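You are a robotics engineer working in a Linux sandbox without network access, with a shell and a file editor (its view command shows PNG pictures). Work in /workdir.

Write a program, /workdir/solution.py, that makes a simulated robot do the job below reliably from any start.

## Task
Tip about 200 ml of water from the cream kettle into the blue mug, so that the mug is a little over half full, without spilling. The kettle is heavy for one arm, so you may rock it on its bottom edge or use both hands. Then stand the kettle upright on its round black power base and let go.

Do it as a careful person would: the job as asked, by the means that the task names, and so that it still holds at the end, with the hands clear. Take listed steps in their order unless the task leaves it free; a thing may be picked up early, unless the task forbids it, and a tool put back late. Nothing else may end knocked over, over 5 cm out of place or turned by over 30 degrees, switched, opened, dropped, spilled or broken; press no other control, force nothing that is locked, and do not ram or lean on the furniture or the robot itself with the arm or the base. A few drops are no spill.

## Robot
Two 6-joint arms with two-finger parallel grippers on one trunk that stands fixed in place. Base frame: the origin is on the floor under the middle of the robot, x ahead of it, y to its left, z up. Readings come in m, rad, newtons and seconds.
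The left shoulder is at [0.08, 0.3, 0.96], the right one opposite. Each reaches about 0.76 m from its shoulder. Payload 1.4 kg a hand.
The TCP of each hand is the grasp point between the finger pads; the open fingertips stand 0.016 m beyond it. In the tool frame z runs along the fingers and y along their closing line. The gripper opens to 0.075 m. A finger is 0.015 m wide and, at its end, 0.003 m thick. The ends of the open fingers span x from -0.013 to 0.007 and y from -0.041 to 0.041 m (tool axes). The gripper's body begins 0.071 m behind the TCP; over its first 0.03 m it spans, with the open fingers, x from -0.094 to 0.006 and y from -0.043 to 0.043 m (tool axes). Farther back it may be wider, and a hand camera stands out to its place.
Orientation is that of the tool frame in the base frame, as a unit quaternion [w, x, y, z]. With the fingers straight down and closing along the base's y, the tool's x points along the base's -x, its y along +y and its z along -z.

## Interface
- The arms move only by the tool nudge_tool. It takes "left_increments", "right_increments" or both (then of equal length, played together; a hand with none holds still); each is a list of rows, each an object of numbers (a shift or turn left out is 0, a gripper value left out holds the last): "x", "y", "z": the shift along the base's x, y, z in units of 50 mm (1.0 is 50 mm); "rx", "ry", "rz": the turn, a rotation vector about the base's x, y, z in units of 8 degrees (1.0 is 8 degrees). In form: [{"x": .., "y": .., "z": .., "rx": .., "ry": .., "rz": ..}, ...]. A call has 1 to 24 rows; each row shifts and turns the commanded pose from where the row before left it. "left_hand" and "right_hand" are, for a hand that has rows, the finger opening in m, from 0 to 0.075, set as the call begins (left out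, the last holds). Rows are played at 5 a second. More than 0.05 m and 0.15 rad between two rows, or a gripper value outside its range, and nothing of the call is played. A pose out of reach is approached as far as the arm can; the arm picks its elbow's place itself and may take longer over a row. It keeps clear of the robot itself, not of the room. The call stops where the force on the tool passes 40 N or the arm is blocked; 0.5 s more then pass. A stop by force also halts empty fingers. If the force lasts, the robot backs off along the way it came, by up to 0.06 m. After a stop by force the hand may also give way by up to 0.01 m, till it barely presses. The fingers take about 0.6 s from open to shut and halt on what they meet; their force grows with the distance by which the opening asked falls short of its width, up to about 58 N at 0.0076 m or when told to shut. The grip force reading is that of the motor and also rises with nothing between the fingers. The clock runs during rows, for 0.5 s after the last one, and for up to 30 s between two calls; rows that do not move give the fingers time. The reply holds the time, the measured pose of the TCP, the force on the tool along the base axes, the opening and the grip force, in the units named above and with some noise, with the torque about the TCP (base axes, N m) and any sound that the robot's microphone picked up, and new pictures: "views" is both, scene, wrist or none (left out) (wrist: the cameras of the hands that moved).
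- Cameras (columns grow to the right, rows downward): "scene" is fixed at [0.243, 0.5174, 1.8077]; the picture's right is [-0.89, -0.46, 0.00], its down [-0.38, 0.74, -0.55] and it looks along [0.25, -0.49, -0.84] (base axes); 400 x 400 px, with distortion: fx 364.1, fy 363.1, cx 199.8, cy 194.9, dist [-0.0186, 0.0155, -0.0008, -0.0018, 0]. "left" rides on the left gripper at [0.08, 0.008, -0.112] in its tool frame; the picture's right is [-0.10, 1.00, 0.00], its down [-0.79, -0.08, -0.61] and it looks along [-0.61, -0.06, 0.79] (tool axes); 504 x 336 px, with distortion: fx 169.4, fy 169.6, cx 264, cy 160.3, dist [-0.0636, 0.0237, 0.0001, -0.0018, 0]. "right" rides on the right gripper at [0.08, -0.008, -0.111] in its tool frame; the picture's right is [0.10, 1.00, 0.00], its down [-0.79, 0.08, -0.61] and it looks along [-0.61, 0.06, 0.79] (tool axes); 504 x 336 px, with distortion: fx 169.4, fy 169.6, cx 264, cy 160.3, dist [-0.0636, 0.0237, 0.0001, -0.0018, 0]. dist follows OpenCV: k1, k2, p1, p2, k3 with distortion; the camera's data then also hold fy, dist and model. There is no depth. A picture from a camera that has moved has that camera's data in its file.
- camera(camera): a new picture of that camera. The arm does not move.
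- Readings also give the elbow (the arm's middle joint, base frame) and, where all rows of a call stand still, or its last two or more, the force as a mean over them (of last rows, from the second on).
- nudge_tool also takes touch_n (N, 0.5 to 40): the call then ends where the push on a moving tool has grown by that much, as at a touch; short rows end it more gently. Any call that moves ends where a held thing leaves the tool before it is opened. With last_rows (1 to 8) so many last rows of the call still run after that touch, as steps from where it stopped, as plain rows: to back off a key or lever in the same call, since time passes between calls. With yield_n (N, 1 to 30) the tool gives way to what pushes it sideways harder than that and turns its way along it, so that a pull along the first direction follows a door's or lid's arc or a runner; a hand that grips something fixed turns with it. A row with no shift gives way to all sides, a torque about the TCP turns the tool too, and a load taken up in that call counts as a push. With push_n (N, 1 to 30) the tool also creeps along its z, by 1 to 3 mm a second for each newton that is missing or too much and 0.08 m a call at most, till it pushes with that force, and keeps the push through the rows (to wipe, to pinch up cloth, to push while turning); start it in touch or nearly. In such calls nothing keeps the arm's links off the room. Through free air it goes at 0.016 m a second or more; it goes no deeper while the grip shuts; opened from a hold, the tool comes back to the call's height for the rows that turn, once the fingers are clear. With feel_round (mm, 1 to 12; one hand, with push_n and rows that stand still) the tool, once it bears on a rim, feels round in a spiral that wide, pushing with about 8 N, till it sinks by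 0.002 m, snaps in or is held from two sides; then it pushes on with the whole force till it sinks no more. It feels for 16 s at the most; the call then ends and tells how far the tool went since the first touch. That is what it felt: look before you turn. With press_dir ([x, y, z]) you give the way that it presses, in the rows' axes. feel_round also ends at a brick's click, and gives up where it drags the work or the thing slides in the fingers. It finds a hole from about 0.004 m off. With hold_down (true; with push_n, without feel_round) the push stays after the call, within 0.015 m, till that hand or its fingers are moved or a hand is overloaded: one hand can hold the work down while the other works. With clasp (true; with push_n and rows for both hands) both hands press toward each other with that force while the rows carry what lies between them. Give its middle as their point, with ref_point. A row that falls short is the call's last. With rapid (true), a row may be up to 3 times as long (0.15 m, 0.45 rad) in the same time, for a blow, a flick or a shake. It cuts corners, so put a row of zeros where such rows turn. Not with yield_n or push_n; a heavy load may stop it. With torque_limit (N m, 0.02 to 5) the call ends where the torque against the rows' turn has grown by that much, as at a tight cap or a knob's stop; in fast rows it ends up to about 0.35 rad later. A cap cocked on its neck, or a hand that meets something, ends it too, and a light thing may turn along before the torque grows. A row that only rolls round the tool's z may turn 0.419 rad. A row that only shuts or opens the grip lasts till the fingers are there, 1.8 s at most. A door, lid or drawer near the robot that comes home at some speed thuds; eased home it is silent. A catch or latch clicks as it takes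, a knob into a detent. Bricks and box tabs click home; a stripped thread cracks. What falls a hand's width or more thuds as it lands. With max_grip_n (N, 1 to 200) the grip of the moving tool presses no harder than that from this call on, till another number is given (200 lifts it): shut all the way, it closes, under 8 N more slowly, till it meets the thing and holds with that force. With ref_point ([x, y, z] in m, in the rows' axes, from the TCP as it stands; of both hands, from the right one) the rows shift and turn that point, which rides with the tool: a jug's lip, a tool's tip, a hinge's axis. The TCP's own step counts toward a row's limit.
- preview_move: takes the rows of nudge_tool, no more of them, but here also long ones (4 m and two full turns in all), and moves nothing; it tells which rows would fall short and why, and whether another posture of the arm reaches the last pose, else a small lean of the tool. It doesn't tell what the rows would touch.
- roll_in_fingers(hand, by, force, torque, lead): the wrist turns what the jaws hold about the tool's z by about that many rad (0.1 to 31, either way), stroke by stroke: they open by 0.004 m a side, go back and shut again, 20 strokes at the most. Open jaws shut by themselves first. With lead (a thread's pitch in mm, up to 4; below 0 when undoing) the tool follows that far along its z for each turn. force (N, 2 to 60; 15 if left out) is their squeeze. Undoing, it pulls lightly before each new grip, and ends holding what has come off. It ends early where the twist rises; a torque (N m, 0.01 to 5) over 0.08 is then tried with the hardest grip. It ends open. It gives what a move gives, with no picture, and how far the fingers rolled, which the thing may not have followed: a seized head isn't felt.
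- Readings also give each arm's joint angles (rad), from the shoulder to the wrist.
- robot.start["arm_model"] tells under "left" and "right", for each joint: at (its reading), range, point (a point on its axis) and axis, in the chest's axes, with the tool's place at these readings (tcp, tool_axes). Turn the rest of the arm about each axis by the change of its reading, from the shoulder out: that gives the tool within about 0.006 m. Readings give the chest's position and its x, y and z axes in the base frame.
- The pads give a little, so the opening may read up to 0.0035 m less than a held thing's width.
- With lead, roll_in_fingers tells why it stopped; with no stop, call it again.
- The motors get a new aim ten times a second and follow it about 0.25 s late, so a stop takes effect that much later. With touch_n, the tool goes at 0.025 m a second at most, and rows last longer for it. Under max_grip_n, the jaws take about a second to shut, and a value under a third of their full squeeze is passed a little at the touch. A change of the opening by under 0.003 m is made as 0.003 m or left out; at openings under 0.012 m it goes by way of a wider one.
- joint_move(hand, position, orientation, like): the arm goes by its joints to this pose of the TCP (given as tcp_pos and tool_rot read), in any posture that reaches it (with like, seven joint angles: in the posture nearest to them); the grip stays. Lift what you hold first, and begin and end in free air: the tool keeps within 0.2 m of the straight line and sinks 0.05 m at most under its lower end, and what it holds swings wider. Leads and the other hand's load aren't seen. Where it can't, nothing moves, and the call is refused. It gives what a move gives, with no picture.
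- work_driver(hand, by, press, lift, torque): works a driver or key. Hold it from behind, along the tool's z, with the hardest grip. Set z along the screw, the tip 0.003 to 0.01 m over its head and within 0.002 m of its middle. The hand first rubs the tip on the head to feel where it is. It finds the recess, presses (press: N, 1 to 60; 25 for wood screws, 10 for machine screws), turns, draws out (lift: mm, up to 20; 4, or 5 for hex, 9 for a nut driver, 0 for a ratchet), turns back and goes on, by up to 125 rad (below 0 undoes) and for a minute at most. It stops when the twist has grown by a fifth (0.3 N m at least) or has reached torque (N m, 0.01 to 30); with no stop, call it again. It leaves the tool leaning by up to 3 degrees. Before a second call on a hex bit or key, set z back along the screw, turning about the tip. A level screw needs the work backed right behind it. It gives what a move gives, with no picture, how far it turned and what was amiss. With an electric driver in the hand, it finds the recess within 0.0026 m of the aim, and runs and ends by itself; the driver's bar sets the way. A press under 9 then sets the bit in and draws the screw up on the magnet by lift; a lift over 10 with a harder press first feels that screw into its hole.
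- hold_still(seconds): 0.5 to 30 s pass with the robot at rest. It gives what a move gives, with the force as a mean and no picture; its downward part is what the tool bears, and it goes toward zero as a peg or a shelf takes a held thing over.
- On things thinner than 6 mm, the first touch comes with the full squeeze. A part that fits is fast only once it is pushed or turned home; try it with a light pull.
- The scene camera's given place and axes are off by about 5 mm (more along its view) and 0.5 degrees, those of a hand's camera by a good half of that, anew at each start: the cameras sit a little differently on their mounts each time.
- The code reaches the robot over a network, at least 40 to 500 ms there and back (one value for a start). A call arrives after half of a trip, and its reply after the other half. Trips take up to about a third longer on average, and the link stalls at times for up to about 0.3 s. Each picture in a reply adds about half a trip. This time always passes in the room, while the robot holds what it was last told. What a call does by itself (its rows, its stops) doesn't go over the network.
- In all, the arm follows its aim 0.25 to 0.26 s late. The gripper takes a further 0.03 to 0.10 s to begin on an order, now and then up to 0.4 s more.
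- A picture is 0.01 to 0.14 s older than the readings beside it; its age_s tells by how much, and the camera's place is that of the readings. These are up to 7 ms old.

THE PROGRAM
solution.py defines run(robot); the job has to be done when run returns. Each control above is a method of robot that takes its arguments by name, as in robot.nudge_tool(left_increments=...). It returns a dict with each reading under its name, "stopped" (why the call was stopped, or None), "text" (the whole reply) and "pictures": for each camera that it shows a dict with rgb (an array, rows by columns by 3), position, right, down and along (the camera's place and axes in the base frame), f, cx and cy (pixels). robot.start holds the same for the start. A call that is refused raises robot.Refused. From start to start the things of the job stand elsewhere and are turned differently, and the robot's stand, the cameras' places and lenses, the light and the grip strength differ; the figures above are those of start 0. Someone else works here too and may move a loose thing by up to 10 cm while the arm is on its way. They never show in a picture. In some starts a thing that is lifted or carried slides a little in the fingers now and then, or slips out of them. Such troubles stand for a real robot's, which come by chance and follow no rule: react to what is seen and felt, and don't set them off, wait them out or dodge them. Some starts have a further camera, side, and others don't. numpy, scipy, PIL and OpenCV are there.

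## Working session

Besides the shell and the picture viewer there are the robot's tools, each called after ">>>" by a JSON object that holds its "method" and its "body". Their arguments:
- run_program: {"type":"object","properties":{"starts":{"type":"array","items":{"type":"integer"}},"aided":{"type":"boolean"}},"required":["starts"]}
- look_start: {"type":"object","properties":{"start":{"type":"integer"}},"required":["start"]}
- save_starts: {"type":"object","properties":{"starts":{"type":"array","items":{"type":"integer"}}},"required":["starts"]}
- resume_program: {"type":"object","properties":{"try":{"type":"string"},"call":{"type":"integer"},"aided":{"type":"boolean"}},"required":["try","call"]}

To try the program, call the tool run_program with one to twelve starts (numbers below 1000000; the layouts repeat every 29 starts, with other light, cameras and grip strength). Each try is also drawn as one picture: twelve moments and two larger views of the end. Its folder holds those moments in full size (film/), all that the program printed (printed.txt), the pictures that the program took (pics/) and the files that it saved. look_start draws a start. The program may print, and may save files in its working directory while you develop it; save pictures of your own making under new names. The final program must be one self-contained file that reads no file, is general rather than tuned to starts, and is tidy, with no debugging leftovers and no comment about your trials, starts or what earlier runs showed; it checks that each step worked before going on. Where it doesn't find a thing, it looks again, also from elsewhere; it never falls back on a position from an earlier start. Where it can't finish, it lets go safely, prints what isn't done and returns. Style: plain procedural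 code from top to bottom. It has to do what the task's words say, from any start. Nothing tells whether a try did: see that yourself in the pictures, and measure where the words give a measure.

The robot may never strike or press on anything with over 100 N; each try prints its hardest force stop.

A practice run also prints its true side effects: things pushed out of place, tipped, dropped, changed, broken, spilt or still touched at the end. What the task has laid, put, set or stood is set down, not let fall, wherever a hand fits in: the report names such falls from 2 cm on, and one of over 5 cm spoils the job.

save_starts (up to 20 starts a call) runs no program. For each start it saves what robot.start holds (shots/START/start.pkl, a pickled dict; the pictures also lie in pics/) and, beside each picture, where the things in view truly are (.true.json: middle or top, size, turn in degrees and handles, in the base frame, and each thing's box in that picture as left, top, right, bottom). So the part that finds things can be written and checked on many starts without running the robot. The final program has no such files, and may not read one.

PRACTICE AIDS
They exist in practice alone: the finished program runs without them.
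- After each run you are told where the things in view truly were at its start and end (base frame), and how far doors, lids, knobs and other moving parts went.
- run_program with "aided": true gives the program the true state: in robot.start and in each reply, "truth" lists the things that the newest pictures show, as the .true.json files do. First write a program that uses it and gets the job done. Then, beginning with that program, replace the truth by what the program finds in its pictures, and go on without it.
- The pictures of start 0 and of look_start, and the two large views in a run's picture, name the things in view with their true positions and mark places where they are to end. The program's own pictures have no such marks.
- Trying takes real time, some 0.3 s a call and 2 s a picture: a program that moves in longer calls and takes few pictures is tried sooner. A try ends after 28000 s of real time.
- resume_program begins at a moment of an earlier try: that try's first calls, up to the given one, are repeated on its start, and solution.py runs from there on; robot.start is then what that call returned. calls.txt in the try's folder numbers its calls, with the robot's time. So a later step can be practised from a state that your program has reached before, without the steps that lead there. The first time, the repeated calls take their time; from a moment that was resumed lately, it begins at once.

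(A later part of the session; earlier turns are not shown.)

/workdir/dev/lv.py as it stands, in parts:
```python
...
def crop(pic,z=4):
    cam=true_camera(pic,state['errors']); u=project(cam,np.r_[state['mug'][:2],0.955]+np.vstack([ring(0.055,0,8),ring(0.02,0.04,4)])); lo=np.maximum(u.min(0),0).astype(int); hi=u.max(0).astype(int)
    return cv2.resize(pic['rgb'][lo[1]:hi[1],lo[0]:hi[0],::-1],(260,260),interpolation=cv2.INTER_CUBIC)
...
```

View /workdir/view/ends94.png

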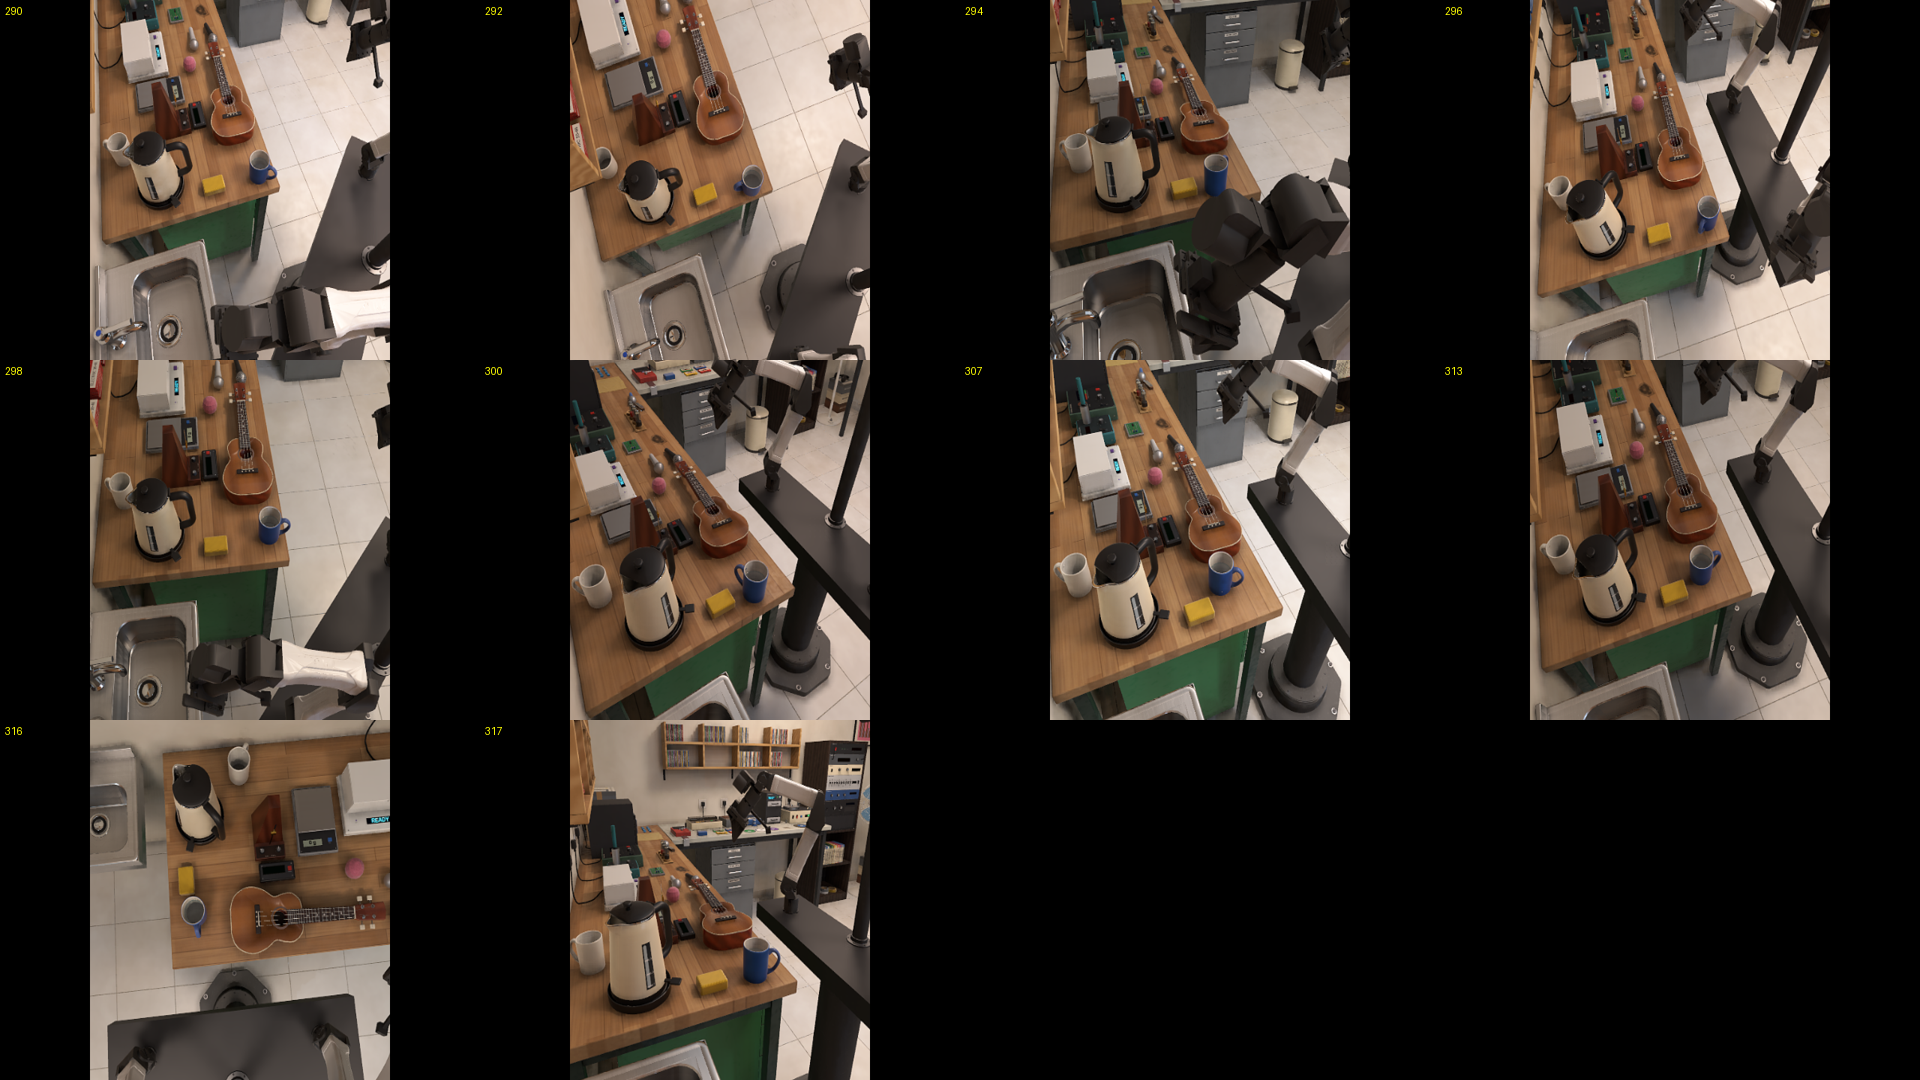

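View /workdir/runs/094_start294/film.png

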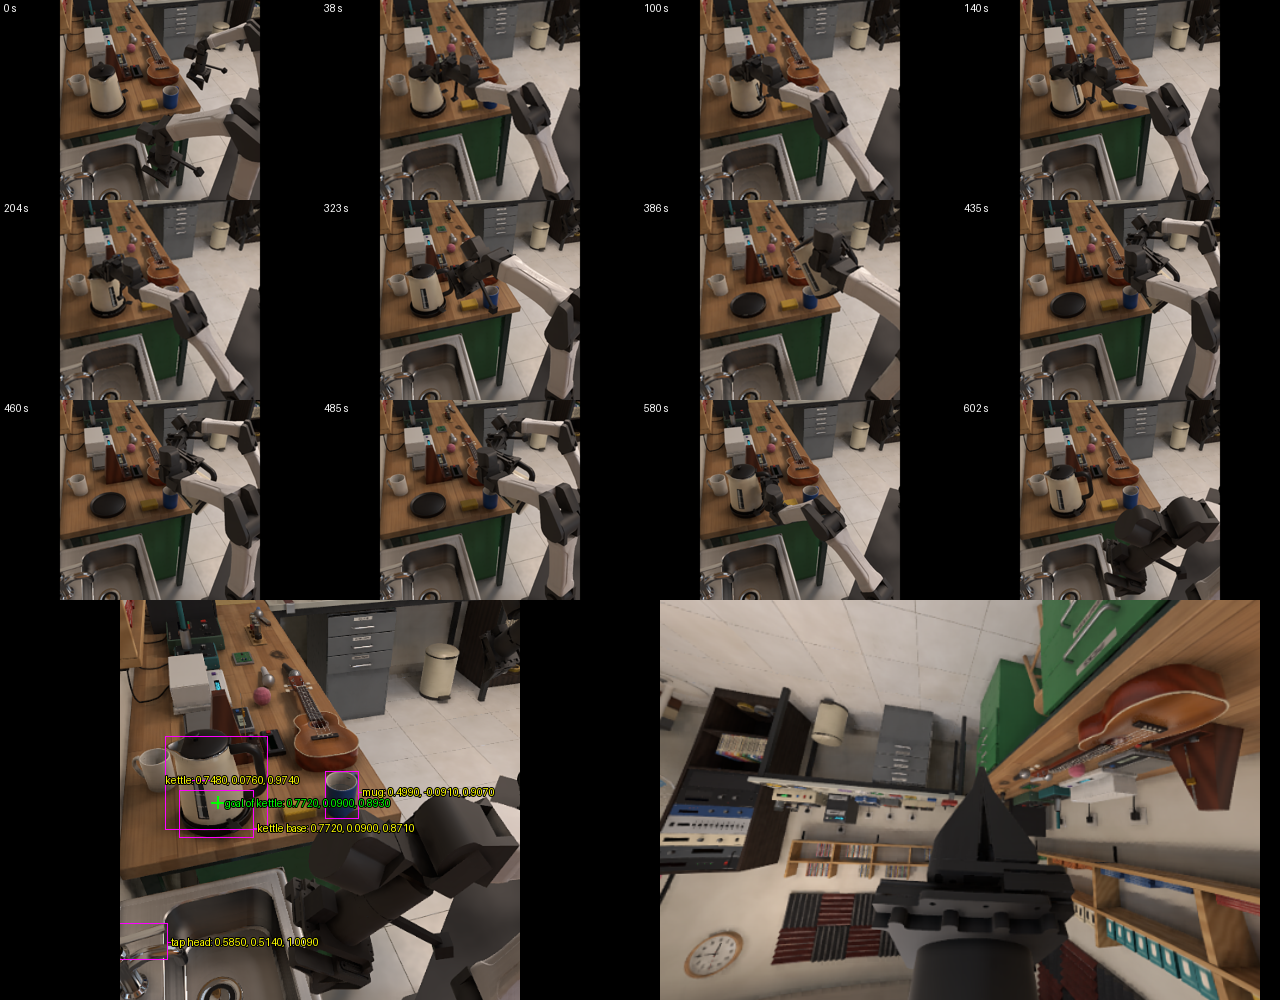

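```bash
cd /workdir && timeout 60 python - <<'E'
from PIL import Image, ImageDraw
import glob, numpy as np, cv2
ds=sorted(glob.glob('runs/094_start*'))
out=Image.new('RGB',(240*5,240*4))
def blob(a):
    h=cv2.cvtColor(a,cv2.COLOR_RGB2HSV)
    m=((h[...,0]>=18)&(h[...,0]<=32)&(h[...,1]>150)&(h[...,2]>70)).astype(np.uint8)
    m=cv2.morphologyEx(m,cv2.MORPH_OPEN,np.ones((3,3),np.uint8))
    n,l,s,c=cv2.connectedComponentsWithStats(m)
    k=1+np.argmax(s[1:,4]); return c[k],s[k,4]
for i,d in enumerate(ds):
    fs=sorted(glob.glob(d+'/film/*'))
    a,b=[np.array(Image.open(f).convert('RGB')) for f in (fs[0],fs[-1])]
    (ca,na),(cb,nb)=blob(a),blob(b)
    print(d[-3:],ca.round(1),na,cb.round(1),nb,'shift px',np.round(np.linalg.norm(ca-cb),1))
    for j,im in enumerate((a,b)):
        t=Image.fromarray(im).crop((int(cb[0])-40,int(cb[1])-40,int(cb[0])+40,int(cb[1])+40)).resize((240,240),Image.BICUBIC)
        ImageDraw.Draw(t).text((4,4),d[-3:]+(' start',' end')[j],fill=(255,255,255))
        out.paste(t,(240*(i%5),240*(2*(i//5)+j)))
out.save('view/sponge94.png')
E
grep -nE "open\(|\.save\(|imwrite|pickle|truth|import " solution.py; md5sum solution.py
```

```text
290 [283.9 204.6] 461 [284.  204.4] 454 shift px 0.2
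292 [299.4 215.2] 507 [299.4 215.2] 512 shift px 0.1
294 [298.3 208.8] 646 [298.3 208.8] 642 shift px 0.1
296 [290.2 258.5] 492 [291.  258.7] 536 shift px 0.9
298 [287.1 206. ] 634 [287.1 205.9] 634 shift px 0.0
300 [319.8 268. ] 635 [319.9 268.1] 639 shift px 0.1
307 [318.6 278.7] 830 [318.4 278.5] 806 shift px 0.3
313 [311.3 257.2] 657 [311.3 257.2] 658 shift px 0.0
316 [247.9 177.7] 611 [247.8 177.6] 614 shift px 0.1
317 [309.3 290.9] 787 [309.4 290.9] 785 shift px 0.1
7:import cv2
8:import numpy as np
9:from scipy.ndimage import median_filter
10:from scipy.optimize import differential_evolution
11:from scipy.spatial.transform import Rotation
b5d22e16d8cfcc1950431a0e62457883  solution.py
```

View /workdir/view/sponge94.png

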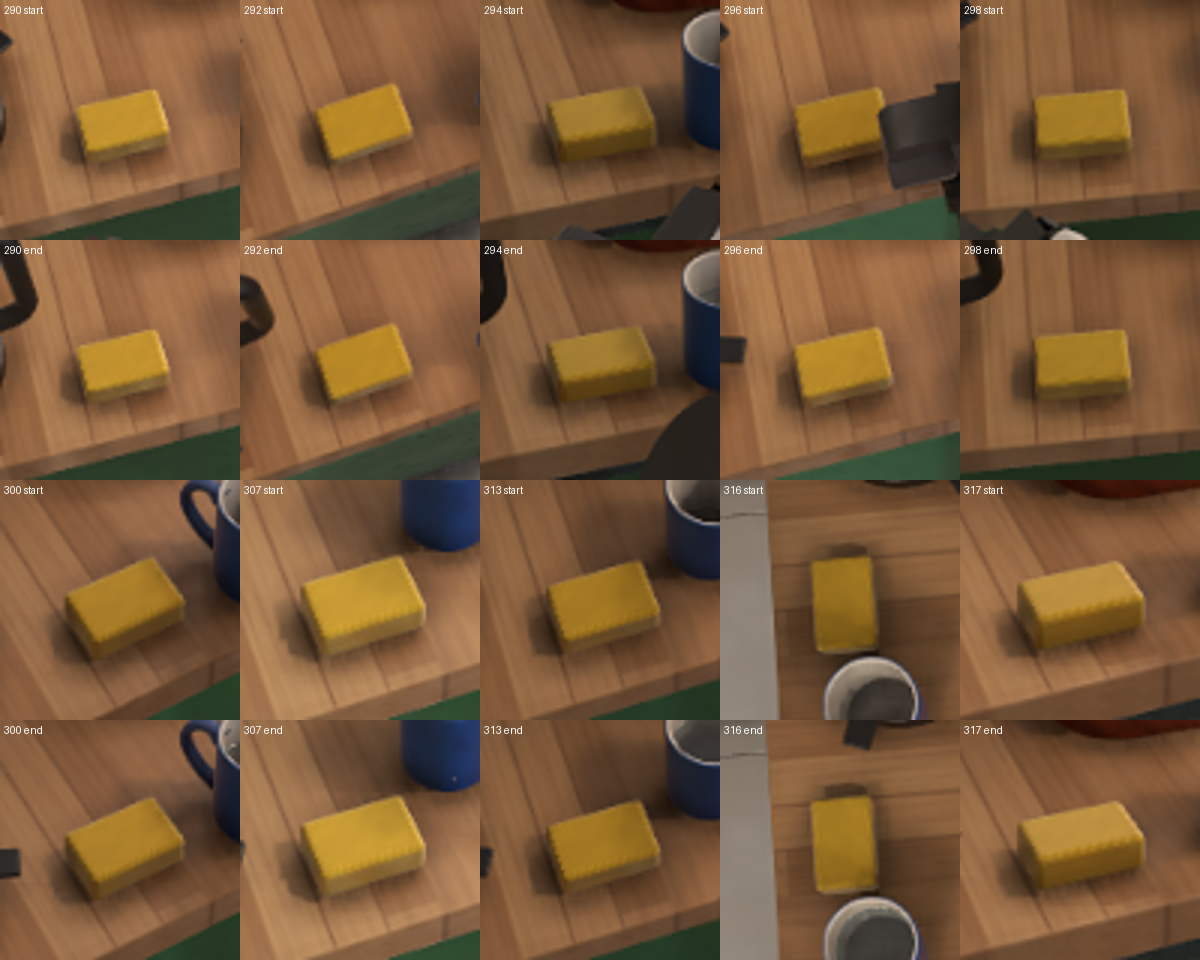

